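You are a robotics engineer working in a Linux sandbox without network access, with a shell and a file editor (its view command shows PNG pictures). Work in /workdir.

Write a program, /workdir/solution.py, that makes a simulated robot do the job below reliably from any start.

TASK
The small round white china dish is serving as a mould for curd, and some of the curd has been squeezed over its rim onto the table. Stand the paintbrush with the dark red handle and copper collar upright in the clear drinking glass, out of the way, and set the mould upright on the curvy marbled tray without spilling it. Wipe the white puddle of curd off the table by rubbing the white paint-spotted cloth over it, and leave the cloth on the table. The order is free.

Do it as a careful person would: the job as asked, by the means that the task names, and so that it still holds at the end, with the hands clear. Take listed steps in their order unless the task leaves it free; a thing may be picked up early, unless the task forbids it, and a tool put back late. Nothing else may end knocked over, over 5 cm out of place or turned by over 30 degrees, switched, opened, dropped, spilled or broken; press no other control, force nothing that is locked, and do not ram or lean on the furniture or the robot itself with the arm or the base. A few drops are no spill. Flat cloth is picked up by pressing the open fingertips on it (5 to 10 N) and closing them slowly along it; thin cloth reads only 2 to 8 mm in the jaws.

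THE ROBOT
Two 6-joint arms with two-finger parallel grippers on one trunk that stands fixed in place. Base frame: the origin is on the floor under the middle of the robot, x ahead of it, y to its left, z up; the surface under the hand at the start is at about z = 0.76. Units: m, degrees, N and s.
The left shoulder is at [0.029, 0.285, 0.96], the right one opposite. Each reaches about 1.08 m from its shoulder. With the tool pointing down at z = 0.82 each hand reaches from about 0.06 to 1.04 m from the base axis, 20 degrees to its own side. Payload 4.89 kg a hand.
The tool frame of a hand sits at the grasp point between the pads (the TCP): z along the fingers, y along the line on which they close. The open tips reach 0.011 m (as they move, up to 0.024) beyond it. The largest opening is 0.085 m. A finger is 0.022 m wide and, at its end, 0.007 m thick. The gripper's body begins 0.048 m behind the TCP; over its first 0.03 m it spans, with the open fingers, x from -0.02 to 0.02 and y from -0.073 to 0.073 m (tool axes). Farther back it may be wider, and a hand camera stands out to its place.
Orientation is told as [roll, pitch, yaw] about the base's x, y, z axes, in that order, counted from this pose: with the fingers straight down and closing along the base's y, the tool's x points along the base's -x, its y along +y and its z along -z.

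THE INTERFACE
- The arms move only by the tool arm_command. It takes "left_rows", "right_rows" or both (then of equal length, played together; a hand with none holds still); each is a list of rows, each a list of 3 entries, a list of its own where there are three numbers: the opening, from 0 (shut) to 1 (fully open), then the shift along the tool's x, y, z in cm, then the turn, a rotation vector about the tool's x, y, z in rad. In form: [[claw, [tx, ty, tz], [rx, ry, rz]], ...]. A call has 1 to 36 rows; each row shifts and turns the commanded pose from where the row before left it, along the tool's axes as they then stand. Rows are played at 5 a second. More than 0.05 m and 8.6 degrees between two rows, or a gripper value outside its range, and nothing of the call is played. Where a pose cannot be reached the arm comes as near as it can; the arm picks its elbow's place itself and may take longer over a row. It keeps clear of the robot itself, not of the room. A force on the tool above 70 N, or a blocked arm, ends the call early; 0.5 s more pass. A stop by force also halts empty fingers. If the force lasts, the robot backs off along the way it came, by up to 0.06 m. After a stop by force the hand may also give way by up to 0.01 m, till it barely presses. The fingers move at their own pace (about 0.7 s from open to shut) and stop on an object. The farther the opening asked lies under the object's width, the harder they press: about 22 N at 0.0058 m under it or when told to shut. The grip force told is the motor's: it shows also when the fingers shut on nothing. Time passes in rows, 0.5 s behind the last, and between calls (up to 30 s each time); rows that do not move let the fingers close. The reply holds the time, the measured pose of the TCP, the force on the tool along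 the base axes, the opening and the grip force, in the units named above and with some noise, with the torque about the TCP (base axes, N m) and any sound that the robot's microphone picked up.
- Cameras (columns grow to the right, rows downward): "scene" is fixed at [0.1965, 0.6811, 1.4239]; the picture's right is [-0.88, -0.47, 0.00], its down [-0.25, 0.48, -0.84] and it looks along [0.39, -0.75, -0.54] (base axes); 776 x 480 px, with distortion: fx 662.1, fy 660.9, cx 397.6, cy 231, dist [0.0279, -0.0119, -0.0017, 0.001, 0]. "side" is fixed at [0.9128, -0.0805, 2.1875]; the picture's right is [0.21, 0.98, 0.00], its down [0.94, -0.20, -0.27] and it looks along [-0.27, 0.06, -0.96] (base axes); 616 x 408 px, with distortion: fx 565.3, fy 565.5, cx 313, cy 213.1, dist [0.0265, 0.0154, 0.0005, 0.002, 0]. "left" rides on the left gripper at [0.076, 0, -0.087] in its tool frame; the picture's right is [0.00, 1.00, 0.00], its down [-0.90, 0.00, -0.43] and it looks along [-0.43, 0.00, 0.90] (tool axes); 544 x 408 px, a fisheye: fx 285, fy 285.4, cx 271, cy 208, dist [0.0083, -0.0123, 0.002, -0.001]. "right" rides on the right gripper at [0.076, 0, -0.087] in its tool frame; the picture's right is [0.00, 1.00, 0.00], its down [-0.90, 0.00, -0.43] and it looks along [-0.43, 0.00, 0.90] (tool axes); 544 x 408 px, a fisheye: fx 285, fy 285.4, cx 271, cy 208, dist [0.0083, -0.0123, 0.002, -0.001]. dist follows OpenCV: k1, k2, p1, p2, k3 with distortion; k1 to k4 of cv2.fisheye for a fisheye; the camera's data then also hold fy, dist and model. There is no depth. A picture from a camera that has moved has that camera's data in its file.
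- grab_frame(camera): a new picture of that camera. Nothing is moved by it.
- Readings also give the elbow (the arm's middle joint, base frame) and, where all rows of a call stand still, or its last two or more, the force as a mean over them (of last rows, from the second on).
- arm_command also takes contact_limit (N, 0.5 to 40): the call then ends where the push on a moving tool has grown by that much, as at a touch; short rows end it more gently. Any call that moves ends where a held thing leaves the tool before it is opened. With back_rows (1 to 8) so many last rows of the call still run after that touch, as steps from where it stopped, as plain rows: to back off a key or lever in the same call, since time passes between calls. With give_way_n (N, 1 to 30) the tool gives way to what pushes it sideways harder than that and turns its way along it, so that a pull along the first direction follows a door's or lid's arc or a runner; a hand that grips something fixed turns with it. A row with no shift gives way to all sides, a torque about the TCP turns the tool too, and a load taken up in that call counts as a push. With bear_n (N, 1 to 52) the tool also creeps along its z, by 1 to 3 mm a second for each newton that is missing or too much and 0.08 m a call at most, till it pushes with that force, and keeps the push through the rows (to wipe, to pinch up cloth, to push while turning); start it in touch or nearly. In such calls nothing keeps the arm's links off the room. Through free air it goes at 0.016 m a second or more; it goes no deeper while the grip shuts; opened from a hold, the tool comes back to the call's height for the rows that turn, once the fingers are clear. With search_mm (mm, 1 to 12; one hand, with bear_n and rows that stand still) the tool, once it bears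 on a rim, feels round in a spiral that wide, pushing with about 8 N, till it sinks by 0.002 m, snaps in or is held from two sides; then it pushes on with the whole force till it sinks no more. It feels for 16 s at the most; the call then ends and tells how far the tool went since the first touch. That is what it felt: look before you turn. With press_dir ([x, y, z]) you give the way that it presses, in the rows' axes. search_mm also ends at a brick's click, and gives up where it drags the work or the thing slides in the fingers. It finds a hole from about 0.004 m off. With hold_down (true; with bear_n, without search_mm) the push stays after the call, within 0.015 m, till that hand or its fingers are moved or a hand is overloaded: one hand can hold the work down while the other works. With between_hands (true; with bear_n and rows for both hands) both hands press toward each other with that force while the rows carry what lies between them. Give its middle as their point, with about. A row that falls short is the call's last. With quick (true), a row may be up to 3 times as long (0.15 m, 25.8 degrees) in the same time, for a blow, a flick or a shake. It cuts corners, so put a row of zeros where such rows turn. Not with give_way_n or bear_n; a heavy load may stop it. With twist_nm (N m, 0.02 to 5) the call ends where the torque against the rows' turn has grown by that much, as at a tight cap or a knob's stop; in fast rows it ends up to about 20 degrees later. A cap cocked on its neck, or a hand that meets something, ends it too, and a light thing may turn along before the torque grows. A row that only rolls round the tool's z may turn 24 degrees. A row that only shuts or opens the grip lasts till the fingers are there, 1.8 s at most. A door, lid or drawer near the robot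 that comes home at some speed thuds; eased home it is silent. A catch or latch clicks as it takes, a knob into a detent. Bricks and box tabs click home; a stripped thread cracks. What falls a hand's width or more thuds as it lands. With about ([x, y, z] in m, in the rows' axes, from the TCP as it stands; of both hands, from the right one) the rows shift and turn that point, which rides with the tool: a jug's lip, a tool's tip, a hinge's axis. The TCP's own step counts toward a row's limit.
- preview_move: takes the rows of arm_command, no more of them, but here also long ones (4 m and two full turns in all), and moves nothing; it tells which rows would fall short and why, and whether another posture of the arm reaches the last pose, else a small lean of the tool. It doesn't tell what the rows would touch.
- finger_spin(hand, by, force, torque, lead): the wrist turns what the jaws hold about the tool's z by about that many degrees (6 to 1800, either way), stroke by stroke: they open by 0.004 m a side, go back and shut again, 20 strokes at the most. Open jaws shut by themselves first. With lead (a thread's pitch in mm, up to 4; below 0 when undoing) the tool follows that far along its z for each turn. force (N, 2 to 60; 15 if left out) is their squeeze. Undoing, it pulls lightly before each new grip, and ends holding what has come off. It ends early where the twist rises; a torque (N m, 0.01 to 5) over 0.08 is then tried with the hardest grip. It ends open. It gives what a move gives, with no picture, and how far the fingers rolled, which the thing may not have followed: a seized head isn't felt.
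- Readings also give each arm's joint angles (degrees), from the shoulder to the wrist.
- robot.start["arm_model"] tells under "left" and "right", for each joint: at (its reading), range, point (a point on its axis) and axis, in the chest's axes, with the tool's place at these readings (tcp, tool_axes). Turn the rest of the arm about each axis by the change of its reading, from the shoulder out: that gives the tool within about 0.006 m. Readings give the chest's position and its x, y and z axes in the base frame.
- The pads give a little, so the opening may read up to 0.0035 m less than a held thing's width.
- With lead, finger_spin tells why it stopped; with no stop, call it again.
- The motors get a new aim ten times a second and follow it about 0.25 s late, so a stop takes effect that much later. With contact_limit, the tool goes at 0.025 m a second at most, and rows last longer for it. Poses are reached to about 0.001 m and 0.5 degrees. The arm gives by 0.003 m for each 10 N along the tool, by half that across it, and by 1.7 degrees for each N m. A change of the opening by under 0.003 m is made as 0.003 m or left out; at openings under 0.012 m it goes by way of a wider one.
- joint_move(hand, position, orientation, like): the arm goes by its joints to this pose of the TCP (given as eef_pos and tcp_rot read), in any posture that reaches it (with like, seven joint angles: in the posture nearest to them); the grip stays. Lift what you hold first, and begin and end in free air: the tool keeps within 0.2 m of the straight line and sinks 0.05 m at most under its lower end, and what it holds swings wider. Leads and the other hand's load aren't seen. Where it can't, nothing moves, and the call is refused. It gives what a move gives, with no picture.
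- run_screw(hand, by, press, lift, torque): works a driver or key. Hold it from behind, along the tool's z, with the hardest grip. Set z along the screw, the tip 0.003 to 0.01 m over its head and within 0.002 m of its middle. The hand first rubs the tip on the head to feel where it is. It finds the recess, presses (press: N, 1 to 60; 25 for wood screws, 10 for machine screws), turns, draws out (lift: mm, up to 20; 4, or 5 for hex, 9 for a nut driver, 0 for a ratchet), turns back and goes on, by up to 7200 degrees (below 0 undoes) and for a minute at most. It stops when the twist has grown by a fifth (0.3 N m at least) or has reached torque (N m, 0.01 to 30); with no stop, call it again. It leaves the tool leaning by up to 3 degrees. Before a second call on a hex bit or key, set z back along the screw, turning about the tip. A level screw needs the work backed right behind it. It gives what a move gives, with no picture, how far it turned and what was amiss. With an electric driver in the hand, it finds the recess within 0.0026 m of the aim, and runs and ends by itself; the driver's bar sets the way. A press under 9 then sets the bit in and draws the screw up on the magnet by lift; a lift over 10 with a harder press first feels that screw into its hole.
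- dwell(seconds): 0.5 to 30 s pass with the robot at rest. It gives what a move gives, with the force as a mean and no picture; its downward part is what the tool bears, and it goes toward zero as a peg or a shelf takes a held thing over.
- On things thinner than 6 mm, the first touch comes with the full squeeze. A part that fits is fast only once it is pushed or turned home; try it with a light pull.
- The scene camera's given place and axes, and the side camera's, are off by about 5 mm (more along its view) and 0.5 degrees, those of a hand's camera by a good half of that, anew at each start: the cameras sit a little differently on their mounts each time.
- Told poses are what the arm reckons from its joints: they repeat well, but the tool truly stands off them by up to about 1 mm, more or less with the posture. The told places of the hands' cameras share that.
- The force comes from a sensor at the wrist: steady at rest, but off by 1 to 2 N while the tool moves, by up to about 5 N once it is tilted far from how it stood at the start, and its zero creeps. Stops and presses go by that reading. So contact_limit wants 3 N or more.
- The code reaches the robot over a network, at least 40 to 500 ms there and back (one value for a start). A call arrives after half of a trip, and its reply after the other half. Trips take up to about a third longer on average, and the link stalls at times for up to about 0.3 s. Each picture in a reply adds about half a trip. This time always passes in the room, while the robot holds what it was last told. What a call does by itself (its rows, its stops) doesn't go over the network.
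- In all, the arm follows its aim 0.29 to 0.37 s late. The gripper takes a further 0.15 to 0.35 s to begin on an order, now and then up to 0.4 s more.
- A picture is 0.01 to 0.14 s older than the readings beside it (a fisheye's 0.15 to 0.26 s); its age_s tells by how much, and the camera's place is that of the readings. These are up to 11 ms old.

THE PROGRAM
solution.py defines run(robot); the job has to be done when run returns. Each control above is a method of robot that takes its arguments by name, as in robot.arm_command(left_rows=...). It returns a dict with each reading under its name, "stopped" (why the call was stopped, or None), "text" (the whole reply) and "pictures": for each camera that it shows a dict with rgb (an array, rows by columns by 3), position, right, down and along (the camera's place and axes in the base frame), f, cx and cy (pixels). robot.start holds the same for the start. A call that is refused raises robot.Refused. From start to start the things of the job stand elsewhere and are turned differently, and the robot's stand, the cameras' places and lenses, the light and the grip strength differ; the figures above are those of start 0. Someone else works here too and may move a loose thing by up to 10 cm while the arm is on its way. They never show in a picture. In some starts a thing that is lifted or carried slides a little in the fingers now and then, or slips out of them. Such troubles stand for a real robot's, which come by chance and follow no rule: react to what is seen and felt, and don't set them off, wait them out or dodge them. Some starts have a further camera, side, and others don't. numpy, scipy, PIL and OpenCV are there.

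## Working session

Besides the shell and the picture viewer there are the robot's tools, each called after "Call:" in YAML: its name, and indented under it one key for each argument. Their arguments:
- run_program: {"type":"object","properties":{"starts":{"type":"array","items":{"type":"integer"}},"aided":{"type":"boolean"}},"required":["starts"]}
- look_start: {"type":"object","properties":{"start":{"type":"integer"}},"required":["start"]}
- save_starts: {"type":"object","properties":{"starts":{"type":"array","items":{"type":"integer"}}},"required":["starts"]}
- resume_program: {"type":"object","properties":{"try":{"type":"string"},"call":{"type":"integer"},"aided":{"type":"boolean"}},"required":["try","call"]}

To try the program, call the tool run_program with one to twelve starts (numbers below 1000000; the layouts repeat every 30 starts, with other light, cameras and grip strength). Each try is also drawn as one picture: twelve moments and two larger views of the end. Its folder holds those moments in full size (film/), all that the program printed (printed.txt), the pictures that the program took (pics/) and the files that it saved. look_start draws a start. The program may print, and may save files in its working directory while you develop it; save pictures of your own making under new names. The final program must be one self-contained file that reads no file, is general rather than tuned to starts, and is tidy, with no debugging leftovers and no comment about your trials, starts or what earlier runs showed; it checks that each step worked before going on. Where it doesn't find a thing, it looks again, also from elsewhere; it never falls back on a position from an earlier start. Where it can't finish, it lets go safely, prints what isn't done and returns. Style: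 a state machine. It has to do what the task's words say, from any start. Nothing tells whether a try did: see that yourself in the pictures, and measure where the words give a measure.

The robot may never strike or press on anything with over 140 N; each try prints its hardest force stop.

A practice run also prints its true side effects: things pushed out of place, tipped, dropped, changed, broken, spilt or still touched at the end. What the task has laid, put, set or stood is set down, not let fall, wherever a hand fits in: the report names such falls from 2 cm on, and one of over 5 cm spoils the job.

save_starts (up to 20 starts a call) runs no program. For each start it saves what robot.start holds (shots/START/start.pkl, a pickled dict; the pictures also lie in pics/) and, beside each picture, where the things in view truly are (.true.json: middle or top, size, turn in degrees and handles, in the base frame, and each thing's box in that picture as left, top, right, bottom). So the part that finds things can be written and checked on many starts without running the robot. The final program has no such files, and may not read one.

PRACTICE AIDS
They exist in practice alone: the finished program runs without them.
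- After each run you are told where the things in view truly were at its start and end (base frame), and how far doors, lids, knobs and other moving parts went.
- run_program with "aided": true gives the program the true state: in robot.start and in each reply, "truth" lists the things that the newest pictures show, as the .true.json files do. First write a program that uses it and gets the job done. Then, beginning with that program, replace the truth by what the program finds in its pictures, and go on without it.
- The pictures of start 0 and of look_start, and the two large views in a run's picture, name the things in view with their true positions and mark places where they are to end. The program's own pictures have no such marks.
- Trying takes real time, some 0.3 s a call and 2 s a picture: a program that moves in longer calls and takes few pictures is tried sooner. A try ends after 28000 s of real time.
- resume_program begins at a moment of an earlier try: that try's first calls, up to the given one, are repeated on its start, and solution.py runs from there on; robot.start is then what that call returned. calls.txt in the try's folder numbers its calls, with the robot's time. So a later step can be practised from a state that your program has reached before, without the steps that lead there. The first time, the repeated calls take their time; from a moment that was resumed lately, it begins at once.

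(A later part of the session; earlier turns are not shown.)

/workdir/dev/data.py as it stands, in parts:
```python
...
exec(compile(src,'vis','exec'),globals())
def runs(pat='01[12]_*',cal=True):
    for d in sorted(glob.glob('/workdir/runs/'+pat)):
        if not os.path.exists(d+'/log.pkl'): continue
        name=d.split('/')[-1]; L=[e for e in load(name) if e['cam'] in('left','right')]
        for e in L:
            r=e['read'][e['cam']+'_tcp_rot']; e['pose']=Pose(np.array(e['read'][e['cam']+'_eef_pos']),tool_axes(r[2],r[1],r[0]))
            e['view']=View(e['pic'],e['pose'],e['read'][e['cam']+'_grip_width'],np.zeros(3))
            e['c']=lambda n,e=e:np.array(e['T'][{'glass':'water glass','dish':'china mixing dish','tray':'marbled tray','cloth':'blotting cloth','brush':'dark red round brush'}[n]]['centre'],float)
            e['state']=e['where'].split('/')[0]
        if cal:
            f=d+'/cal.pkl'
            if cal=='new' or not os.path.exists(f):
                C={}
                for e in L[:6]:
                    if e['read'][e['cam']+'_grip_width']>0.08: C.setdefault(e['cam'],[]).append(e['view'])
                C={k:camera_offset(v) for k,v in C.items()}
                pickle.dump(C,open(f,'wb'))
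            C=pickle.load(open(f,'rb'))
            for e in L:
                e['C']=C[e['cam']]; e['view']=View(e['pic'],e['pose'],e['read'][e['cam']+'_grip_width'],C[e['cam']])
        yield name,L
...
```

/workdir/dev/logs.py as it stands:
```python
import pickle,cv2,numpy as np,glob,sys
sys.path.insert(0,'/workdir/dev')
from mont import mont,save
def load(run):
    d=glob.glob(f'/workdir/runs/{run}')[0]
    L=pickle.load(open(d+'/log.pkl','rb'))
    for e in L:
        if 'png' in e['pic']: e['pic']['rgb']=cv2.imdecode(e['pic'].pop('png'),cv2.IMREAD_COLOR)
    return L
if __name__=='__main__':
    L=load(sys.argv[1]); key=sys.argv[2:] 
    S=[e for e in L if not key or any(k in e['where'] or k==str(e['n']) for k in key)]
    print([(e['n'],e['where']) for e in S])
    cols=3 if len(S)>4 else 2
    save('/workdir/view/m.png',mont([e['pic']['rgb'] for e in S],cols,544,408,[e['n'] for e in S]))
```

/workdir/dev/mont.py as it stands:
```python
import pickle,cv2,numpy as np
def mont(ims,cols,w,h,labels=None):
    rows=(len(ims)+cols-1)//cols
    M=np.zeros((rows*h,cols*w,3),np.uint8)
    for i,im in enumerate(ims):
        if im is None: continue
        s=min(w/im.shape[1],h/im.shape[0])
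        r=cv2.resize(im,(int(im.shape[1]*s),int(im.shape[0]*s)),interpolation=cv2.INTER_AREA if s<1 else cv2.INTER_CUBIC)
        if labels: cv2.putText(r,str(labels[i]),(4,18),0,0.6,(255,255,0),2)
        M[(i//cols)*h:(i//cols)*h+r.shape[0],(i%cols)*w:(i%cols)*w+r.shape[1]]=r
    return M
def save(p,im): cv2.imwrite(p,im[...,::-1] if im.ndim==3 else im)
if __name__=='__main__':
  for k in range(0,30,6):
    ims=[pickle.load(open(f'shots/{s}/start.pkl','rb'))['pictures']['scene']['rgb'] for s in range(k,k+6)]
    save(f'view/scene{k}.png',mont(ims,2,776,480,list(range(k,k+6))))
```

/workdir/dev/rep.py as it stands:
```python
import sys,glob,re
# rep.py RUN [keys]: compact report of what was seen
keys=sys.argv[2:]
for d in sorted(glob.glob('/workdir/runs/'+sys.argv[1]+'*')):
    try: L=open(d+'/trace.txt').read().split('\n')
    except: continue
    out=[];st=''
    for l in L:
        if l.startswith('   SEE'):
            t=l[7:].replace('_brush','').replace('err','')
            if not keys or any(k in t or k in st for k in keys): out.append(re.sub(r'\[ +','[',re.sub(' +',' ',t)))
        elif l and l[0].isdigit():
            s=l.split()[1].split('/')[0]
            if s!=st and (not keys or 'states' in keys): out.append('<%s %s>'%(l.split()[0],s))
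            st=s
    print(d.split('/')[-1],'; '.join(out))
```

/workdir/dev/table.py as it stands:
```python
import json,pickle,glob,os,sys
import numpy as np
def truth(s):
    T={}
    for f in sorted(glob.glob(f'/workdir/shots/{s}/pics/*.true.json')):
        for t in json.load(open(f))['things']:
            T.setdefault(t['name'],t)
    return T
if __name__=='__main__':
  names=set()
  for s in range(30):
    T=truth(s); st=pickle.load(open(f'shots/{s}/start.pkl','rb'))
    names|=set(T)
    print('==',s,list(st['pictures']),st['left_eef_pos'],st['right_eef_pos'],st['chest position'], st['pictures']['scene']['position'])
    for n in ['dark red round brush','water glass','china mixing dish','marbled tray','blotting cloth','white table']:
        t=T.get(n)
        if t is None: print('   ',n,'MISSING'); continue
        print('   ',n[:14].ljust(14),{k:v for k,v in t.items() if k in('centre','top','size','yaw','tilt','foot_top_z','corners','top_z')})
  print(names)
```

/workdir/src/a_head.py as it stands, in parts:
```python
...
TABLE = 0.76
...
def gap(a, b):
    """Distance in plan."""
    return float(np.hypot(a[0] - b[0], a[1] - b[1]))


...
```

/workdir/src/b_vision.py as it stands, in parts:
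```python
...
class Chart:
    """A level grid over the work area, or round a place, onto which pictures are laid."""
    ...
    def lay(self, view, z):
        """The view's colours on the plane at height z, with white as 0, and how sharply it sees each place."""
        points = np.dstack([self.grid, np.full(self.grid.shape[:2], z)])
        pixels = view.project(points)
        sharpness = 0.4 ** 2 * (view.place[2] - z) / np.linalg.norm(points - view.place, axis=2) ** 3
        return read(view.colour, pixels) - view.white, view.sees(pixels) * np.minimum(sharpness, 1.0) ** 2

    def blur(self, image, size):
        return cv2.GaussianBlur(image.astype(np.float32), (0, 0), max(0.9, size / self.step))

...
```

Call:
run_program:
  starts: [60,61,62,63,64,65]
  aided: true

```text
start 60: the program ran to its end; ended at 641 s after 338 calls; force stops 0; side effects: none; picture: runs/014_start60/film.png
truly, at the start (base frame, m): dark red round brush middle [0.796, 0.212, 0.782], turned -2.0 degrees; water glass middle [0.633, -0.165, 0.806], turned 172.0 degrees; china mixing dish middle [0.59, -0.28, 0.773], turned 65.0 degrees; marbled tray middle [0.851, 0.216, 0.77], turned -90.0 degrees; blotting cloth middle [0.638, 0.013, 0.763], its own corners [[0.546, 0.092, 0.763], [0.558, -0.075, 0.763], [0.725, -0.064, 0.766], [0.713, 0.102, 0.763]], 100% lying open; white table top [0.775, 0.4, 0.76], turned -90.0 degrees; lamp black paint pan middle [0.587, 0.312, 0.766], turned -101.0 degrees; violet paint pan middle [0.625, 0.305, 0.766], turned -101.0 degrees; blue grey paint pan middle [0.594, 0.35, 0.766], turned -101.0 degrees; rose paint pan middle [0.632, 0.343, 0.766], turned -101.0 degrees; burnt sienna paint pan middle [0.601, 0.388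, 0.766], turned -101.0 degrees; scarlet paint pan middle [0.64, 0.381, 0.766], turned -101.0 degrees; folding palette middle [0.624, 0.403, 0.766], turned -101.0 degrees; sap green paint pan middle [0.609, 0.426, 0.766], turned -101.0 degrees; orange paint pan middle [0.647, 0.418, 0.766], turned -101.0 degrees; palette lid middle [0.713, 0.386, 0.762], turned to 180.0 degrees (shut 0.0, open 180.0)
truly, at the end (base frame, m): dark red round brush middle [0.654, -0.137, 0.86], turned -129.0 degrees; water glass middle [0.635, -0.164, 0.806], turned 173.0 degrees; china mixing dish middle [0.806, 0.216, 0.778], turned 66.0 degrees; marbled tray middle [0.851, 0.216, 0.77], turned -90.0 degrees; blotting cloth middle [0.659, 0.036, 0.779], its own corners [[0.577, 0.065, 0.763], [0.671, 0.016, 0.763], [0.677, -0.019, 0.763], [0.657, 0.079, 0.764]], 34% lying open; white table top [0.775, 0.4, 0.76], turned -90.0 degrees; pink peony candle middle [0.89, 0.208, 0.793], turned -70.0 degrees; black round brush middle [0.805, 0.344, 0.774], turned -57.0 degrees; violet paint pan middle [0.625, 0.305, 0.766], turned -101.0 degrees; rose paint pan middle [0.632, 0.343, 0.766], turned -101.0 degrees; brush tuft middle [0.66, -0.128, 0.954], turned to -0.0 degrees (shut 0.0, open 75.0); lamp black paint pan middle [0.587, 0.312, 0.766], turned -101.0 degrees; palette lid middle [0.713, 0.386, 0.762], turned to 180.0 degrees (shut 0.0, open 180.0); scarlet paint pan middle [0.64, 0.381, 0.766], turned -101.0 degrees; pad cover middle [0.854, 0.394, 0.768], turned to -0.0 degrees (shut 0.0, open 184.0); begun flower painting middle [0.85, 0.397, 0.769], its own corners [[0.778, 0.475, 0.769], [0.751, 0.359, 0.769], [0.921, 0.319, 0.769], [0.948, 0.435, 0.769]], 100% lying open
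truly, parts that move: palette lid turns from 0 (shut) to 180 (open) degrees: 180 at the start, 180 to 180 on the way, 180 at the end; brush tuft turns from 0 (shut) to 75 (open) degrees: 0 at the start, 0 to 0.6 on the way, -0 at the end; pad cover turns from 0 (shut) to 184 (open) degrees: -0 at the start, -0 to -0 on the way, -0 at the end; brush tuft turns from 0 (shut) to 75 (open) degrees: 0.6 at the start, 0.6 to 0.6 on the way, 0.6 at the end; brush tuft turns from 0 (shut) to 75 (open) degrees: 0 at the start, 0 to 0 on the way, 0 at the end; water mister trigger turns from 0 (shut) to 20 (open) degrees: -0 at the start, -0 to -0 on the way, -0 at the end; brush tuft turns from 0 (shut) to 75 (open) degrees: -0 at the start, -0 to -0 on the way, -0 at the end; clip jaw turns from -4 (shut) to 24 (open) degrees: -1.8 at the start, -1.8 to -1.8 on the way, -1.8 at the end
Setback: the cloth is not where it was
Setback: there is no way to take the cloth
Setback: there is no way to take the cloth
Setback: there is no way to take the cloth
Setback: there is no way to take the cloth
Setback: there is no way to take the cloth
Setback: there is no way to take the cloth
Setback: there is no way to take the cloth
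Not done: the puddle is not wiped up

start 61: the program ran to its end; ended at 401 s after 177 calls; force stops 0; side effects: none; picture: runs/014_start61/film.png
truly, at the start (base frame, m): dark red round brush middle [0.796, 0.212, 0.782], turned -2.0 degrees; water glass middle [0.835, 0.055, 0.806], turned 111.0 degrees; china mixing dish middle [0.563, -0.237, 0.773], turned -85.0 degrees; marbled tray middle [0.851, 0.216, 0.77], turned -90.0 degrees; blotting cloth middle [0.638, 0.013, 0.763], its own corners [[0.546, 0.092, 0.763], [0.558, -0.075, 0.763], [0.725, -0.064, 0.766], [0.713, 0.102, 0.763]], 100% lying open; white table top [0.775, 0.4, 0.76], turned -90.0 degrees; scarlet paint pan middle [0.64, 0.381, 0.766], turned -101.0 degrees; rose paint pan middle [0.632, 0.343, 0.766], turned -101.0 degrees; burnt sienna paint pan middle [0.601, 0.388, 0.766], turned -101.0 degrees; blue grey paint pan middle [0.594, 0.35, 0.766], turned -101.0 degrees; orange paint pan middle [0.647, 0.418, 0.766], turned -101.0 degrees; folding palette middle [0.624, 0.403, 0.766], turned -101.0 degrees; sap green paint pan middle [0.609, 0.426, 0.766], turned -101.0 degrees; violet paint pan middle [0.625, 0.305, 0.766], turned -101.0 degrees; lamp black paint pan middle [0.587, 0.312, 0.766], turned -101.0 degrees; yellow ochre paint pan middle [0.654, 0.456, 0.766], turned -101.0 degrees
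truly, at the end (base frame, m): dark red round brush middle [0.824, 0.022, 0.86], turned -107.0 degrees; water glass middle [0.835, 0.054, 0.806], turned 111.0 degrees; china mixing dish middle [0.808, 0.218, 0.778], turned -89.0 degrees; marbled tray middle [0.851, 0.216, 0.77], turned -90.0 degrees; blotting cloth middle [0.649, 0.024, 0.774], its own corners [[0.591, 0.028, 0.763], [0.609, -0.015, 0.763], [0.709, 0.022, 0.763], [0.707, 0.075, 0.763]], 37% lying open; white table top [0.775, 0.4, 0.76], turned -90.0 degrees; brush tuft middle [0.822, 0.012, 0.954], turned to 0.0 degrees (shut 0.0, open 75.0); pink peony candle middle [0.89, 0.208, 0.793], turned -70.0 degrees; black round brush middle [0.805, 0.344, 0.774], turned -57.0 degrees; pad cover middle [0.854, 0.394, 0.768], turned to -0.0 degrees (shut 0.0, open 184.0); begun flower painting middle [0.85, 0.397, 0.769], its own corners [[0.778, 0.475, 0.769], [0.751, 0.359, 0.769], [0.921, 0.319, 0.769], [0.948, 0.435, 0.769]], 100% lying open; green watercolour pad middle [0.854, 0.394, 0.764], turned -100.0 degrees; palette lid middle [0.713, 0.386, 0.762], turned to 180.0 degrees (shut 0.0, open 180.0); violet paint pan middle [0.625, 0.305, 0.766], turned -101.0 degrees; rose paint pan middle [0.632, 0.343, 0.766], turned -101.0 degrees; scarlet paint pan middle [0.64, 0.381, 0.766], turned -101.0 degrees
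truly, parts that move: brush tuft turns from 0 (shut) to 75 (open) degrees: 0 at the start, 0 to 0 on the way, 0 at the end; water mister trigger turns from 0 (shut) to 20 (open) degrees: -0 at the start, -0 to -0 on the way, -0 at the end; brush tuft turns from 0 (shut) to 75 (open) degrees: 0.6 at the start, 0.6 to 0.6 on the way, 0.6 at the end; brush tuft turns from 0 (shut) to 75 (open) degrees: 0 at the start, 0 to 0 on the way, 0 at the end; pad cover turns from 0 (shut) to 184 (open) degrees: -0 at the start, -0 to -0 on the way, -0 at the end; brush tuft turns from 0 (shut) to 75 (open) degrees: 0 at the start, 0 to 0 on the way, 0 at the end; palette lid turns from 0 (shut) to 180 (open) degrees: 180 at the start, 180 to 180 on the way, 180 at the end; brush tuft turns from 0 (shut) to 75 (open) degrees: 0 at the start, 0 to 0 on the way, 0 at the end

start 62: the program ran to its end; ended at 353 s after 172 calls; force stops 0; side effects: none; picture: runs/014_start62/film.png
truly, at the start (base frame, m): dark red round brush middle [0.796, 0.162, 0.782], turned -2.0 degrees; water glass middle [0.927, -0.046, 0.806], turned 163.0 degrees; china mixing dish middle [0.403, -0.229, 0.773], turned 67.0 degrees; marbled tray middle [0.851, 0.166, 0.77], turned -90.0 degrees; blotting cloth middle [0.638, -0.037, 0.763], its own corners [[0.546, 0.042, 0.763], [0.559, -0.125, 0.763], [0.725, -0.114, 0.766], [0.713, 0.053, 0.763]], 100% lying open; white table top [0.775, 0.35, 0.76], turned -90.0 degrees; rose paint pan middle [0.632, 0.293, 0.766], turned -101.0 degrees; blue grey paint pan middle [0.594, 0.3, 0.766], turned -101.0 degrees; scarlet paint pan middle [0.64, 0.331, 0.766], turned -101.0 degrees; violet paint pan middle [0.625, 0.255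, 0.766], turned -101.0 degrees; burnt sienna paint pan middle [0.601, 0.338, 0.766], turned -101.0 degrees; lamp black paint pan middle [0.587, 0.262, 0.766], turned -101.0 degrees; folding palette middle [0.624, 0.353, 0.766], turned -101.0 degrees; orange paint pan middle [0.647, 0.369, 0.766], turned -101.0 degrees; sap green paint pan middle [0.608, 0.376, 0.766], turned -101.0 degrees; palette lid middle [0.713, 0.336, 0.762], turned to 180.0 degrees (shut 0.0, open 180.0)
truly, at the end (base frame, m): dark red round brush middle [0.937, -0.012, 0.86], turned -104.0 degrees; water glass middle [0.927, -0.044, 0.806], turned 162.0 degrees; china mixing dish middle [0.807, 0.166, 0.778], turned 67.0 degrees; marbled tray middle [0.851, 0.166, 0.77], turned -90.0 degrees; blotting cloth middle [0.65, -0.028, 0.773], its own corners [[0.574, -0.014, 0.763], [0.606, -0.061, 0.762], [0.719, -0.003, 0.763], [0.678, 0.028, 0.763]], 43% lying open; white table top [0.775, 0.35, 0.76], turned -90.0 degrees; brush tuft middle [0.939, -0.001, 0.954], turned to -0.0 degrees (shut 0.0, open 75.0); pink peony candle middle [0.89, 0.158, 0.793], turned -70.0 degrees; black round brush middle [0.805, 0.294, 0.774], turned -57.0 degrees; pad cover middle [0.854, 0.344, 0.768], turned to -0.0 degrees (shut 0.0, open 184.0); begun flower painting middle [0.849, 0.347, 0.769], its own corners [[0.778, 0.425, 0.769], [0.751, 0.31, 0.769], [0.921, 0.269, 0.769], [0.948, 0.385, 0.769]], 100% lying open; green watercolour pad middle [0.854, 0.344, 0.764], turned -100.0 degrees; palette lid middle [0.713, 0.336, 0.762], turned to 180.0 degrees (shut 0.0, open 180.0); violet paint pan middle [0.625, 0.255, 0.766], turned -101.0 degrees; rose paint pan middle [0.632, 0.293, 0.766], turned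 -101.0 degrees; scarlet paint pan middle [0.64, 0.331, 0.766], turned -101.0 degrees
truly, parts that move: palette lid turns from 0 (shut) to 180 (open) degrees: 180 at the start, 180 to 180 on the way, 180 at the end; brush tuft turns from 0 (shut) to 75 (open) degrees: 0 at the start, 0 to 0.6 on the way, -0 at the end; water mister trigger turns from 0 (shut) to 20 (open) degrees: -0 at the start, -0 to -0 on the way, -0 at the end; brush tuft turns from 0 (shut) to 75 (open) degrees: 0 at the start, 0 to 0 on the way, 0 at the end; brush tuft turns from 0 (shut) to 75 (open) degrees: 0 at the start, 0 to 0 on the way, 0 at the end; brush tuft turns from 0 (shut) to 75 (open) degrees: 0.6 at the start, 0.6 to 0.6 on the way, 0.6 at the end; pad cover turns from 0 (shut) to 184 (open) degrees: -0 at the start, -0 to -0 on the way, -0 at the end; clip jaw turns from -4 (shut) to 24 (open) degrees: -1.8 at the start, -1.8 to -1.8 on the way, -1.8 at the end

start 63: the program ran to its end; ended at 483 s after 231 calls; force stops 0; side effects: none; picture: runs/014_start63/film.png
truly, at the start (base frame, m): dark red round brush middle [0.796, 0.162, 0.782], turned -2.0 degrees; water glass middle [0.862, -0.171, 0.806], turned -146.0 degrees; china mixing dish middle [0.382, -0.231, 0.773], turned 173.0 degrees; marbled tray middle [0.851, 0.166, 0.77], turned -90.0 degrees; blotting cloth middle [0.638, -0.037, 0.763], its own corners [[0.546, 0.042, 0.763], [0.558, -0.125, 0.763], [0.725, -0.114, 0.766], [0.713, 0.052, 0.763]], 100% lying open; white table top [0.775, 0.35, 0.76], turned -90.0 degrees; brush tuft middle [0.882, -0.36, 0.919], turned to 0.0 degrees (shut 0.0, open 75.0); lamp black paint pan middle [0.587, 0.262, 0.766], turned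 -101.0 degrees; violet paint pan middle [0.625, 0.255, 0.766], turned -101.0 degrees; blue grey paint pan middle [0.594, 0.3, 0.766], turned -101.0 degrees; rose paint pan middle [0.632, 0.293, 0.766], turned -101.0 degrees; burnt sienna paint pan middle [0.601, 0.338, 0.766], turned -101.0 degrees; scarlet paint pan middle [0.64, 0.331, 0.766], turned -101.0 degrees; folding palette middle [0.624, 0.353, 0.766], turned -101.0 degrees; sap green paint pan middle [0.608, 0.376, 0.766], turned -101.0 degrees; long-haired rigger brush middle [0.876, -0.293, 0.837], turned 95.0 degrees
truly, at the end (base frame, m): dark red round brush middle [0.865, -0.135, 0.86], turned -99.0 degrees; water glass middle [0.861, -0.169, 0.806], turned -148.0 degrees; china mixing dish middle [0.806, 0.169, 0.778], turned 175.0 degrees; marbled tray middle [0.851, 0.166, 0.77], turned -90.0 degrees; blotting cloth middle [0.631, -0.009, 0.777], its own corners [[0.6, 0.006, 0.764], [0.637, -0.088, 0.763], [0.671, -0.009, 0.763], [0.652, 0.063, 0.763]], 35% lying open; white table top [0.775, 0.35, 0.76], turned -90.0 degrees; pink peony candle middle [0.89, 0.158, 0.793], turned -70.0 degrees; brush tuft middle [0.866, -0.126, 0.954], turned to -0.0 degrees (shut 0.0, open 75.0); black round brush middle [0.805, 0.294, 0.774], turned -57.0 degrees; violet paint pan middle [0.625, 0.255, 0.766], turned -101.0 degrees; rose paint pan middle [0.632, 0.293, 0.766], turned -101.0 degrees; lamp black paint pan middle [0.587, 0.262, 0.766], turned -101.0 degrees; palette lid middle [0.713, 0.336, 0.762], turned to 180.0 degrees (shut 0.0, open 180.0); scarlet paint pan middle [0.64, 0.331, 0.766], turned -101.0 degrees; blue grey paint pan middle [0.594, 0.3, 0.766], turned -101.0 degrees; pad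 cover middle [0.854, 0.344, 0.768], turned to -0.0 degrees (shut 0.0, open 184.0)
truly, parts that move: brush tuft turns from 0 (shut) to 75 (open) degrees: 0 at the start, 0 to 0.2 on the way, -0 at the end; pad cover turns from 0 (shut) to 184 (open) degrees: -0 at the start, -0 to -0 on the way, -0 at the end; palette lid turns from 0 (shut) to 180 (open) degrees: 180 at the start, 180 to 180 on the way, 180 at the end; brush tuft turns from 0 (shut) to 75 (open) degrees: 0.6 at the start, 0.6 to 0.6 on the way, 0.6 at the end; brush tuft turns from 0 (shut) to 75 (open) degrees: 0 at the start, 0 to 0 on the way, 0 at the end; brush tuft turns from 0 (shut) to 75 (open) degrees: 0.2 at the start, 0.2 to 0.2 on the way, 0.2 at the end; water mister trigger turns from 0 (shut) to 20 (open) degrees: -0 at the start, -0 to -0 on the way, -0 at the end; brush tuft turns from 0 (shut) to 75 (open) degrees: -0 at the start, -0 to -0 on the way, -0 at the end
Setback: the cloth is not where it was
Not done: the puddle is not wiped up

start 64: the program ran to its end; ended at 482 s after 204 calls; force stops 0; side effects: none; picture: runs/014_start64/film.png
truly, at the start (base frame, m): dark red round brush middle [0.846, 0.162, 0.782], turned -2.0 degrees; water glass middle [0.994, -0.054, 0.806], turned 2.0 degrees; china mixing dish middle [0.648, -0.314, 0.773], turned -157.0 degrees; marbled tray middle [0.901, 0.166, 0.77], turned -90.0 degrees; blotting cloth middle [0.688, -0.037, 0.763], its own corners [[0.596, 0.042, 0.763], [0.608, -0.125, 0.763], [0.775, -0.114, 0.766], [0.763, 0.052, 0.763]], 100% lying open; white table top [0.825, 0.35, 0.76], turned -90.0 degrees; lamp black paint pan middle [0.637, 0.262, 0.766], turned -101.0 degrees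; violet paint pan middle [0.675, 0.255, 0.766], turned -101.0 degrees; blue grey paint pan middle [0.644, 0.3, 0.766], turned -101.0 degrees; rose paint pan middle [0.682, 0.293, 0.766], turned -101.0 degrees; burnt sienna paint pan middle [0.651, 0.338, 0.766], turned -101.0 degrees; scarlet paint pan middle [0.69, 0.331, 0.766], turned -101.0 degrees; folding palette middle [0.674, 0.353, 0.766], turned -101.0 degrees; sap green paint pan middle [0.658, 0.376, 0.766], turned -101.0 degrees; orange paint pan middle [0.697, 0.368, 0.766], turned -101.0 degrees; palette lid middle [0.763, 0.336, 0.762], turned to 180.0 degrees (shut 0.0, open 180.0)
truly, at the end (base frame, m): dark red round brush middle [1.006, -0.022, 0.86], turned -110.0 degrees; water glass middle [0.994, -0.053, 0.806], turned 1.0 degrees; china mixing dish middle [0.858, 0.166, 0.778], turned -156.0 degrees; marbled tray middle [0.901, 0.166, 0.77], turned -90.0 degrees; blotting cloth middle [0.673, -0.024, 0.775], its own corners [[0.646, -0.024, 0.767], [0.655, -0.017, 0.763], [0.727, -0.048, 0.763], [0.723, 0.029, 0.763]], 35% lying open; white table top [0.825, 0.35, 0.76], turned -90.0 degrees; brush tuft middle [1.007, -0.012, 0.954], turned to -0.0 degrees (shut 0.0, open 75.0); pink peony candle middle [0.94, 0.158, 0.793], turned -70.0 degrees; black round brush middle [0.855, 0.294, 0.774], turned -57.0 degrees; pad cover middle [0.904, 0.344, 0.768], turned to -0.0 degrees (shut 0.0, open 184.0); begun flower painting middle [0.9, 0.347, 0.769], its own corners [[0.828, 0.425, 0.769], [0.801, 0.309, 0.769], [0.971, 0.269, 0.769], [0.998, 0.385, 0.769]], 100% lying open; green watercolour pad middle [0.904, 0.344, 0.764], turned -100.0 degrees; violet paint pan middle [0.675, 0.255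, 0.766], turned -101.0 degrees; palette lid middle [0.763, 0.336, 0.762], turned to 180.0 degrees (shut 0.0, open 180.0); rose paint pan middle [0.682, 0.293, 0.766], turned -101.0 degrees; scarlet paint pan middle [0.69, 0.331, 0.766], turned -101.0 degrees
truly, parts that move: palette lid turns from 0 (shut) to 180 (open) degrees: 180 at the start, 180 to 180 on the way, 180 at the end; brush tuft turns from 0 (shut) to 75 (open) degrees: 0.6 at the start, 0 to 0.6 on the way, -0 at the end; pad cover turns from 0 (shut) to 184 (open) degrees: -0 at the start, -0 to -0 on the way, -0 at the end; brush tuft turns from 0 (shut) to 75 (open) degrees: 0.6 at the start, 0.6 to 0.6 on the way, 0.6 at the end; brush tuft turns from 0 (shut) to 75 (open) degrees: 0 at the start, 0 to 0 on the way, 0 at the end; brush tuft turns from 0 (shut) to 75 (open) degrees: 0.2 at the start, 0.2 to 0.2 on the way, 0.2 at the end; water mister trigger turns from 0 (shut) to 20 (open) degrees: -0 at the start, -0 to -0 on the way, -0 at the end; brush tuft turns from 0 (shut) to 75 (open) degrees: -0 at the start, -0 to -0 on the way, -0 at the end

start 65: the program ran to its end; ended at 636 s after 320 calls; force stops 0; side effects: none; picture: runs/014_start65/film.png
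truly, at the start (base frame, m): dark red round brush middle [0.846, 0.162, 0.782], turned -2.0 degrees; water glass middle [0.663, -0.193, 0.806], turned -115.0 degrees; china mixing dish middle [0.417, -0.157, 0.773], turned 77.0 degrees; marbled tray middle [0.901, 0.166, 0.77], turned -90.0 degrees; blotting cloth middle [0.688, -0.037, 0.763], its own corners [[0.596, 0.042, 0.763], [0.608, -0.125, 0.763], [0.775, -0.114, 0.766], [0.763, 0.052, 0.763]], 100% lying open; white table top [0.825, 0.35, 0.76], turned -90.0 degrees; lamp black paint pan middle [0.637, 0.262, 0.766], turned -101.0 degrees; violet paint pan middle [0.675, 0.255, 0.766], turned -101.0 degrees; blue grey paint pan middle [0.644, 0.3, 0.766], turned -101.0 degrees; rose paint pan middle [0.682, 0.293, 0.766], turned -101.0 degrees; burnt sienna paint pan middle [0.651, 0.338, 0.766], turned -101.0 degrees; scarlet paint pan middle [0.69, 0.331, 0.766], turned -101.0 degrees; folding palette middle [0.674, 0.353, 0.766], turned -101.0 degrees; sap green paint pan middle [0.658, 0.376, 0.766], turned -101.0 degrees; orange paint pan middle [0.697, 0.368, 0.766], turned -101.0 degrees; turquoise paint pan middle [0.666, 0.414, 0.766], turned -101.0 degrees
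truly, at the end (base frame, m): dark red round brush middle [0.684, -0.164, 0.86], turned -144.0 degrees; water glass middle [0.664, -0.191, 0.806], turned -115.0 degrees; china mixing dish middle [0.858, 0.167, 0.778], turned 73.0 degrees; marbled tray middle [0.901, 0.166, 0.77], turned -90.0 degrees; blotting cloth middle [0.685, -0.05, 0.776], its own corners [[0.639, -0.047, 0.764], [0.64, -0.09, 0.763], [0.739, -0.02, 0.763], [0.725, -0.012, 0.766]], 36% lying open; white table top [0.825, 0.35, 0.76], turned -90.0 degrees; pink peony candle middle [0.94, 0.158, 0.793], turned -70.0 degrees; black round brush middle [0.855, 0.294, 0.774], turned -57.0 degrees; violet paint pan middle [0.675, 0.255, 0.766], turned -101.0 degrees; rose paint pan middle [0.682, 0.293, 0.766], turned -101.0 degrees; lamp black paint pan middle [0.637, 0.262, 0.766], turned -101.0 degrees; palette lid middle [0.763, 0.336, 0.762], turned to 180.0 degrees (shut 0.0, open 180.0); blue grey paint pan middle [0.644, 0.3, 0.766], turned -101.0 degrees; scarlet paint pan middle [0.69, 0.331, 0.766], turned -101.0 degrees; pad cover middle [0.904, 0.344, 0.768], turned to -0.0 degrees (shut 0.0, open 184.0); begun flower painting middle [0.9, 0.347, 0.769], its own corners [[0.828, 0.425, 0.769], [0.801, 0.309, 0.769], [0.971, 0.269, 0.769], [0.998, 0.385, 0.769]], 100% lying open
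truly, parts that move: palette lid turns from 0 (shut) to 180 (open) degrees: 180 at the start, 180 to 180 on the way, 180 at the end; pad cover turns from 0 (shut) to 184 (open) degrees: -0 at the start, -0 to -0 on the way, -0 at the end; brush tuft turns from 0 (shut) to 75 (open) degrees: 0 at the start, 0 to 0 on the way, -0 at the end; brush tuft turns from 0 (shut) to 75 (open) degrees: -0 at the start, -0 to -0 on the way, -0 at the end; brush tuft turns from 0 (shut) to 75 (open) degrees: 0 at the start, 0 to 0 on the way, 0 at the end; brush tuft turns from 0 (shut) to 75 (open) degrees: 0.6 at the start, 0.6 to 0.6 on the way, 0.6 at the end; water mister trigger turns from 0 (shut) to 20 (open) degrees: -0 at the start, -0 to -0 on the way, -0 at the end
Setback: the cloth is not where it was
Setback: there is no way to take the cloth
Setback: the cloth is not where it was
Setback: the cloth is not where it was
Not done: the puddle is not wiped up
```

```bash
cd /workdir; python3 dev/rep.py 014 cloth smears variant puddle | cut -c1-900; python3 dev/rep.py 014_start61 | cut -c1-1900; cat > dev/m_state.py <<'E'
import sys; sys.path.insert(0,'/workdir/dev')
from logs import *
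import os
# m_state.py RUNPAT key maxper
ims=[];lab=[]
for d in sorted(glob.glob('/workdir/runs/'+sys.argv[1])):
    n=d.split('/')[-1]; S=[e for e in load(n) if sys.argv[2] in e['where']]
    S=eval('S[%s]'%sys.argv[3]) if len(sys.argv)>3 else S
    for e in S: ims.append(e['pic']['rgb']); lab.append(n.split('start')[-1]+':%d'%e['n'])
save('/workdir/view/m.png',mont(ims,4,440,330,lab))
E
python3 dev/m_state.py '014*' check_table :2
```

```text
014_start60 cloth [1 15] s0.026; puddle 42 [0.43 0.018] s0.000; cloth [5 8] s0.037; cloth [3 11] s0.042; variant 0 r0.055; cloth None s0.002; cloth None s0.001; cloth None s0.002; cloth [-38 -218] s0.012; cloth [-45 -210] s0.020; smears [(363, 146, 44)] s0.000; cloth [-45 -212] s0.017; cloth [-31 -202] s0.012; cloth [-51 -199] s0.015; cloth [-35 -205] s0.011; cloth [-48 -207] s0.016; cloth [-40 -218] s0.013; cloth [-46 -210] s0.019; cloth [-32 -200] s0.012; cloth [-48 -207] s0.013; cloth [-37 -203] s0.012; cloth [-49 -207] s0.017; cloth [-40 -220] s0.012; cloth [-46 -210] s0.018; cloth [-32 -200] s0.011
014_start61 cloth [7 7] s0.033; puddle 45 [0.431 0.017] s0.000; cloth [11 9] s0.035; cloth [8 10] s0.039; cloth [7 11] s0.041; variant 2 r0.056; cloth [-7 -12] s0.028; smears [] s0.000
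014_start62 cloth [10 11] s0.027; puddle 41 [0.432 -0.03 ] s0.000; cloth [14 9] s0.031; cloth [8 12] s0.036; cloth [9 10] s0.041; variant 0 r0.055; cloth [-2 -8] s0.033; smears [] s0.000
014_start63 cloth [10 11] s0.026; puddle 42 [0.431 -0.031] s0.000; cloth [9 10] s0.037; cloth [7 10] s0.041; variant 0 r0.055; cloth None s0.001; cloth None s0.001; cloth None s0.001; cloth None s0.002; cloth None s0.001; cloth None s0.001; cloth None s0.002
014_start64 cloth [3 8] s0.039; puddle 41 [0.483 -0.034] s0.000; cloth [7 9] s0.039; cloth [8 10] s0.042; variant 1 r0.054; cloth [26 -27] s0.012; smears [(215, -50, 67), (324, 55, -46)] s0.000; cloth [24 -26] s0.012; cloth [26 -16] s0.017; variant 1 r0.041; variant 1 r0.031; cloth [-19 -15] s0.032; smears [] s0.000
014_start65 cloth [3 9] s0.038; puddle 42 [0.482 -0.033] s0.000; cloth [9 9] s0.037; cloth [8 11] s0.041; variant 2 r0.055; cloth None s0.003; cloth None s0.004; cloth [-5 -178] s0.020; smears [(138, 71, -77), (486, 148, -33)] s0.000; cloth [45 21] s0.009; cloth [4 -51] s0.007; cloth None s0.004; cloth None s0.005; cloth None s0.003; cloth [-27 -177] s0.006; cloth [25 22] s0.012; cloth None s0.003; cloth None s0.003; cloth None s0.004; cloth [-6 -178] s0.021; cloth [-3 -170] s0.009; cloth [64 29] s0.011; cloth [5 -57] s0.005; cloth None s0.005; cloth None s0.004; cloth None s0.003; cloth [0 -164] s0.009; cloth [36 35] s0.020; cloth [2 -54] s0.008; cloth None s0.004; cloth None s0.005; cloth None s0.003; cloth [-22 -183] s0.007
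014_start61 <1 survey>; glass [-3 -3] s0.756; dish [-4 -2] s0.719; tray [2 1] s0.428; cloth [7 7] s0.033; standing None s0.108; lying None s0.438; puddle 45 [0.431 0.017] s0.000; glass [-1 -2] s0.781; dish [-2 -1] s0.753; tray [0 1] s0.387; cloth [11 9] s0.035; standing None s0.040; lying [-1 -1 0] lean 90/90 s0.656; <37 pick_brush>; lying [0 -1 0] lean 90/90 s0.837; lying [1 -2 0] lean 90/90 s0.811; lying [-1 -2 3] lean 88/90 s0.802; held [0 -2 1] lean 90/90 d[-0. 0. 0.] s0.870; <57 carry_brush>; held [-1 0 -1] lean 6/6 d[-0. 0. 0.] s0.850; glass [-2 0] s0.719; <63 lower_brush>; held [-1 0 -1] lean 6/6 d[-0. 0. 0.] s0.863; glass [-1 0] s0.675; <66 stand_brush>; <74 check_brush>; glass [-1 -1] s0.779; standing [1 -1 1] lean 6/6 s0.711; <82 pick_dish>; tray [2 0] s0.465; dish [-1 1] s0.765; dish [-1 2] s0.760; dish [-1 2] s0.725; <100 carry_dish>; tray [0 0] s0.512; tray [3 1] s0.521; <108 set_dish>; <112 check_dish>; dish [-2 0] s0.842; tray [3 0] s0.435; <119 pinch_cloth>; cloth [8 10] s0.039; cloth [7 11] s0.041; <131 wipe>; variant 2 r0.056; <148 lay_cloth>; <154 check_table>; cloth [-7 -12] s0.028; smears [] s0.000; <162 check_brush>; glass [-1 0] s0.770; standing [1 0 1] lean 6/6 s0.707; <171 check_dish>; dish [-3 -1] s0.824; tray [2 0] s0.426
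```

View /workdir/view/m.png

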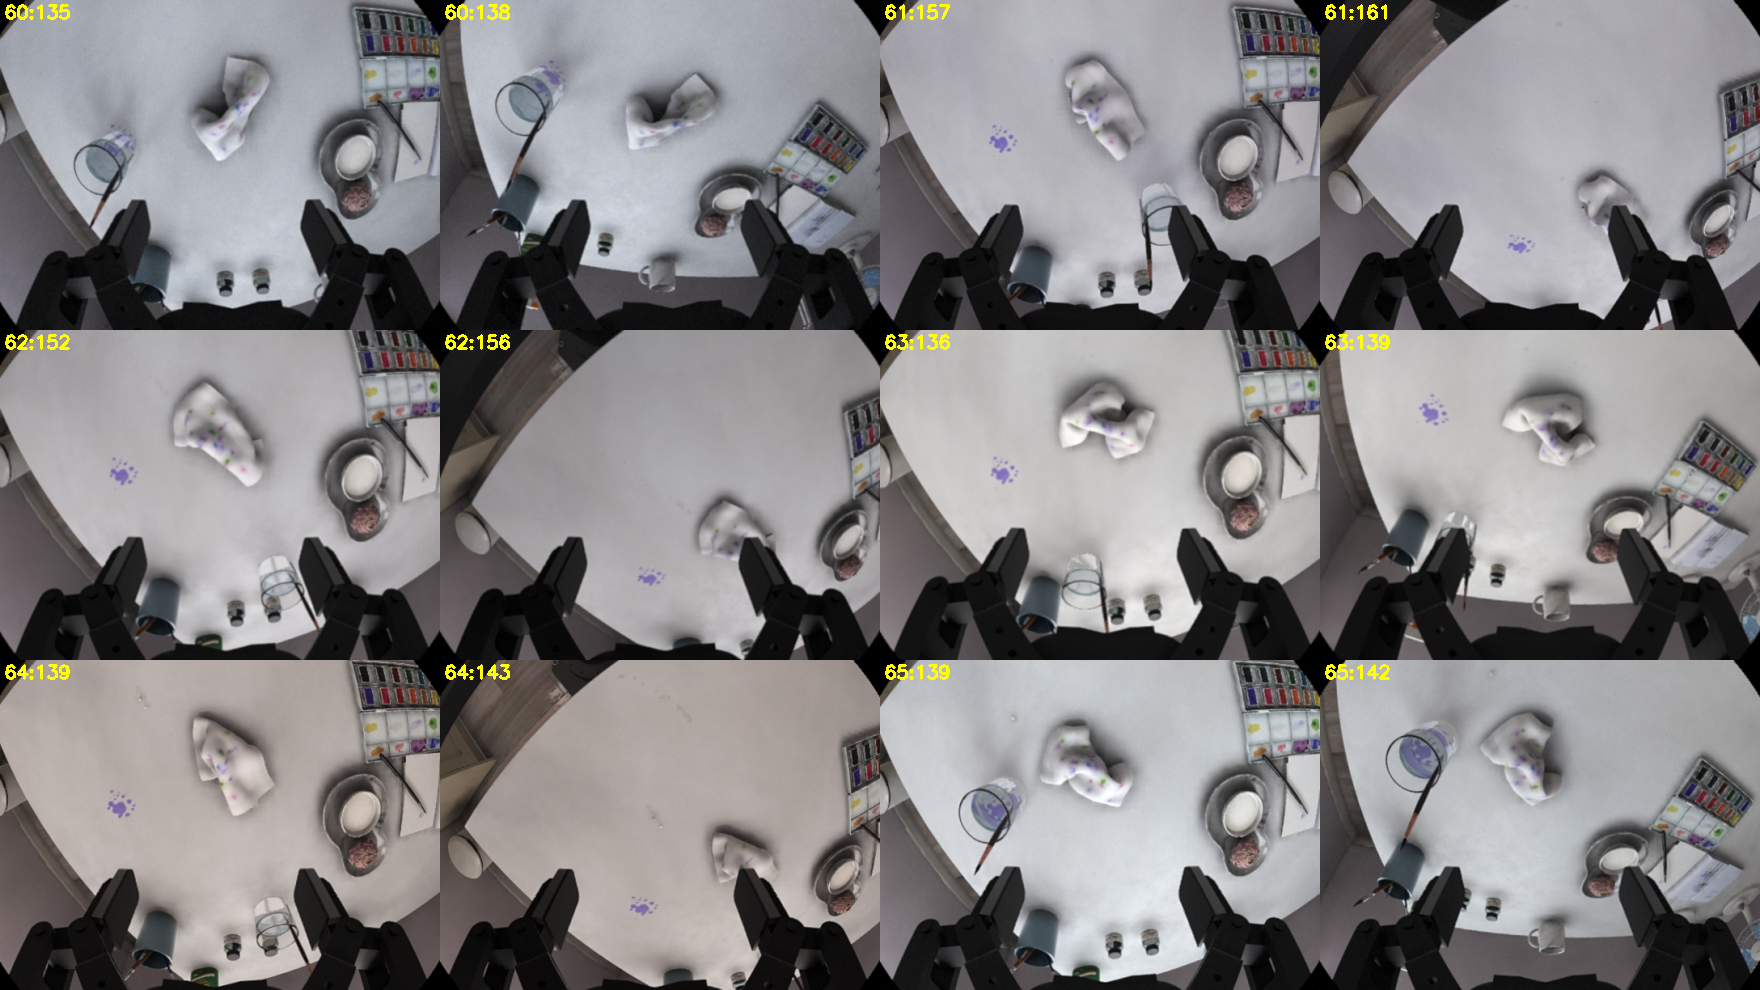

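```bash
cd /workdir && sed -i "s/for e in L\[:6\]:/for e in [e for e in L[:6] if e['state']=='survey']:/; s/def runs(pat='01\[12\]_\*'/def runs(pat='01[124]_*'/" dev/data.py && cat >> dev/data.py <<'E'
def surveys(L):
    out=[];cur=[]
    for e in L:
        if e['state']=='survey':
            cur.append(e)
            if len(cur)==6: out.append(cur); cur=[]
        elif cur: out.append(cur); cur=[]
    return out
E
cat > dev/t_cl4.py <<'E'
import sys,time; sys.path.insert(0,'dev')
from data import *
def maps(views,near):
    chart = Chart(near, 0.2, 0.0015)
    total, weight = 0.0, 0.0
    for view in views:
        colour, seen = chart.lay(view, TABLE + 0.004)
        colour = chart.blur(colour, 0.0015)
        red, green, blue = np.moveaxis(colour - chart.blur(colour, 0.012), 2, 0)
        tints = np.dstack([blue - np.maximum(red, green), green - np.maximum(red, blue), red - np.maximum(green, blue)])
        tints = cv2.morphologyEx(np.maximum(tints, 0.0), cv2.MORPH_TOPHAT, chart.disc(0.007))
        total = total + np.dstack([np.clip(tints / 0.02 - 1.0, 0.0, 1.0), np.ptp(colour, axis=2) > 0.55,colour.mean(axis=2) < -0.8,colour.mean(axis=2) < -1.4,np.ptp(colour, axis=2) > 0.4]) * seen[..., None]
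        weight = weight + seen
    sh=chart.blur(total, 0.025) / np.maximum(chart.blur(weight, 0.025), 0.2)[..., None]
    return chart.grid[::3,::3].astype(np.float32),sh[::3,::3]
D=[]
for name,L in runs():
    for S in surveys(L)[:4]: D.append((name[-2:]+'S%d'%S[0]['n'],maps([e['view'] for e in S],None),S[-1]['c']('cloth'),S[-1]['c']('glass')))
    for e in [e for e in L if (e['state']=='check_table' and 'locate' in e['where']) or e['state']=='pinch_cloth' and gap(e['pose'].position,e['c']('cloth'))<0.15 and e['pose'].position[2]>0.8 and e['read']['left_grip_width']>0.02][:6]+[e for e in L if e['state']=='wipe'][:1]:
        D.append((name[-2:]+'N%d'%e['n'],maps([e['view']],e['c']('cloth')),e['c']('cloth'),e['c']('glass')))
pickle.dump(D,open('/tmp/cl.pkl','wb')); print(len(D))
E
time python3 dev/t_cl4.py
cat > dev/t_cl5.py <<'E'
import pickle,numpy as np,cv2
D=pickle.load(open('/tmp/cl.pkl','rb'))
disc=lambda r:cv2.getStructuringElement(cv2.MORPH_ELLIPSE,(2*round(r/0.0045)+1,)*2)
def run(label,f):
    R=[]
    for n,(G,sh),c,g in D:
        s=f(sh)*(np.linalg.norm(G-g[:2],axis=2)>0.09); s=cv2.GaussianBlur(s.astype(np.float32),(0,0),4); d=np.linalg.norm(G-c[:2],axis=2)
        R.append((s[d<0.05].max(),s[d>0.11].max(),n))
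    print(label,'| lowest true',' '.join('%s:%.1f/%.1f'%(n,a*1e3,b*1e3) for a,b,n in sorted(R)[:5]),'| top false',' '.join('%s:%.1f/%.1f'%(n,a*1e3,b*1e3) for a,b,n in sorted(R,key=lambda r:-r[1])[:4]))
pl=lambda x,t:np.maximum(1-cv2.dilate(x,disc(0.025))/t,0)
three=lambda sh,e=0:np.cbrt((sh[...,:3]+e).prod(2))-e
for lab,p in (('old',lambda sh:pl(sh[...,3]+sh[...,4],0.06)),('chroma',lambda sh:pl(sh[...,3],0.04)),('chroma+vdark',lambda sh:pl(sh[...,3]+sh[...,5],0.05)),('chroma4+vdark',lambda sh:pl(sh[...,6]+sh[...,5],0.08))):
    for e in (0,0.002): run(lab+str(e),lambda sh:three(sh,e)*p(sh))
E
python3 dev/t_cl5.py; python3 dev/m_state.py 014_start61 survey :6
```

```text
98
old0 | lowest true 60N138:0.2/0.8 63N143:0.3/0.7 63N139:0.4/0.2 60N165:0.4/2.3 63S183:0.5/1.4 | top false 64N111:42.3/14.7 62S3:27.2/8.3 30N176:38.0/4.8 31S3:31.1/4.1
old0.002 | lowest true 60N138:0.2/1.0 63N143:0.3/8.1 63N139:0.5/9.3 60N165:0.6/2.8 63S183:0.7/9.5 | top false 64N184:31.6/20.0 32N113:32.9/17.3 61N157:28.7/17.2 41N113:39.9/16.7
chroma0 | lowest true 43N86:7.6/0.8 43S3:8.8/17.4 60N165:11.9/3.5 60S146:14.1/27.3 42S3:14.7/24.3 | top false 61S3:33.0/64.6 62S21:31.2/42.8 65N142:48.9/41.1 63S147:18.4/40.1
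chroma0.002 | lowest true 43N86:8.3/10.7 43S3:10.5/17.7 60N165:13.7/8.0 60S146:14.5/27.5 42S3:14.9/24.4 | top false 61S3:33.3/64.7 62S21:31.6/42.9 65N142:49.1/41.6 63S147:19.6/40.6
chroma+vdark0 | lowest true 60N165:3.0/3.2 60N138:3.1/1.4 63N139:5.4/0.3 60N142:5.6/1.0 60S176:6.2/18.2 | top false 39S3:18.8/20.2 64N111:42.3/20.1 63S165:14.3/18.5 60S176:6.2/18.2
chroma+vdark0.002 | lowest true 60N138:3.2/1.6 60N165:3.5/5.5 60N142:5.9/2.1 63N139:6.4/9.3 60S176:6.5/19.0 | top false 64N111:42.6/22.3 39S3:19.3/20.6 64N184:31.6/20.0 63S165:14.9/19.4
chroma4+vdark0 | lowest true 60N165:5.6/3.3 60N138:5.8/1.5 43N86:7.6/0.8 63N139:8.5/0.3 43S3:8.8/10.8 | top false 64N111:41.1/20.1 63S165:15.8/14.2 60S176:9.7/13.4 63S183:12.7/13.4
chroma4+vdark0.002 | lowest true 60N138:5.9/1.7 60N165:6.5/6.2 43N86:8.3/9.2 63N139:9.4/2.2 60N142:9.4/2.2 | top false 64N111:41.4/22.3 39S3:19.3/17.1 43S3:10.5/15.6 63S165:16.5/15.1
real	0m47.745s
user	0m45.367s
sys	0m2.950s
```

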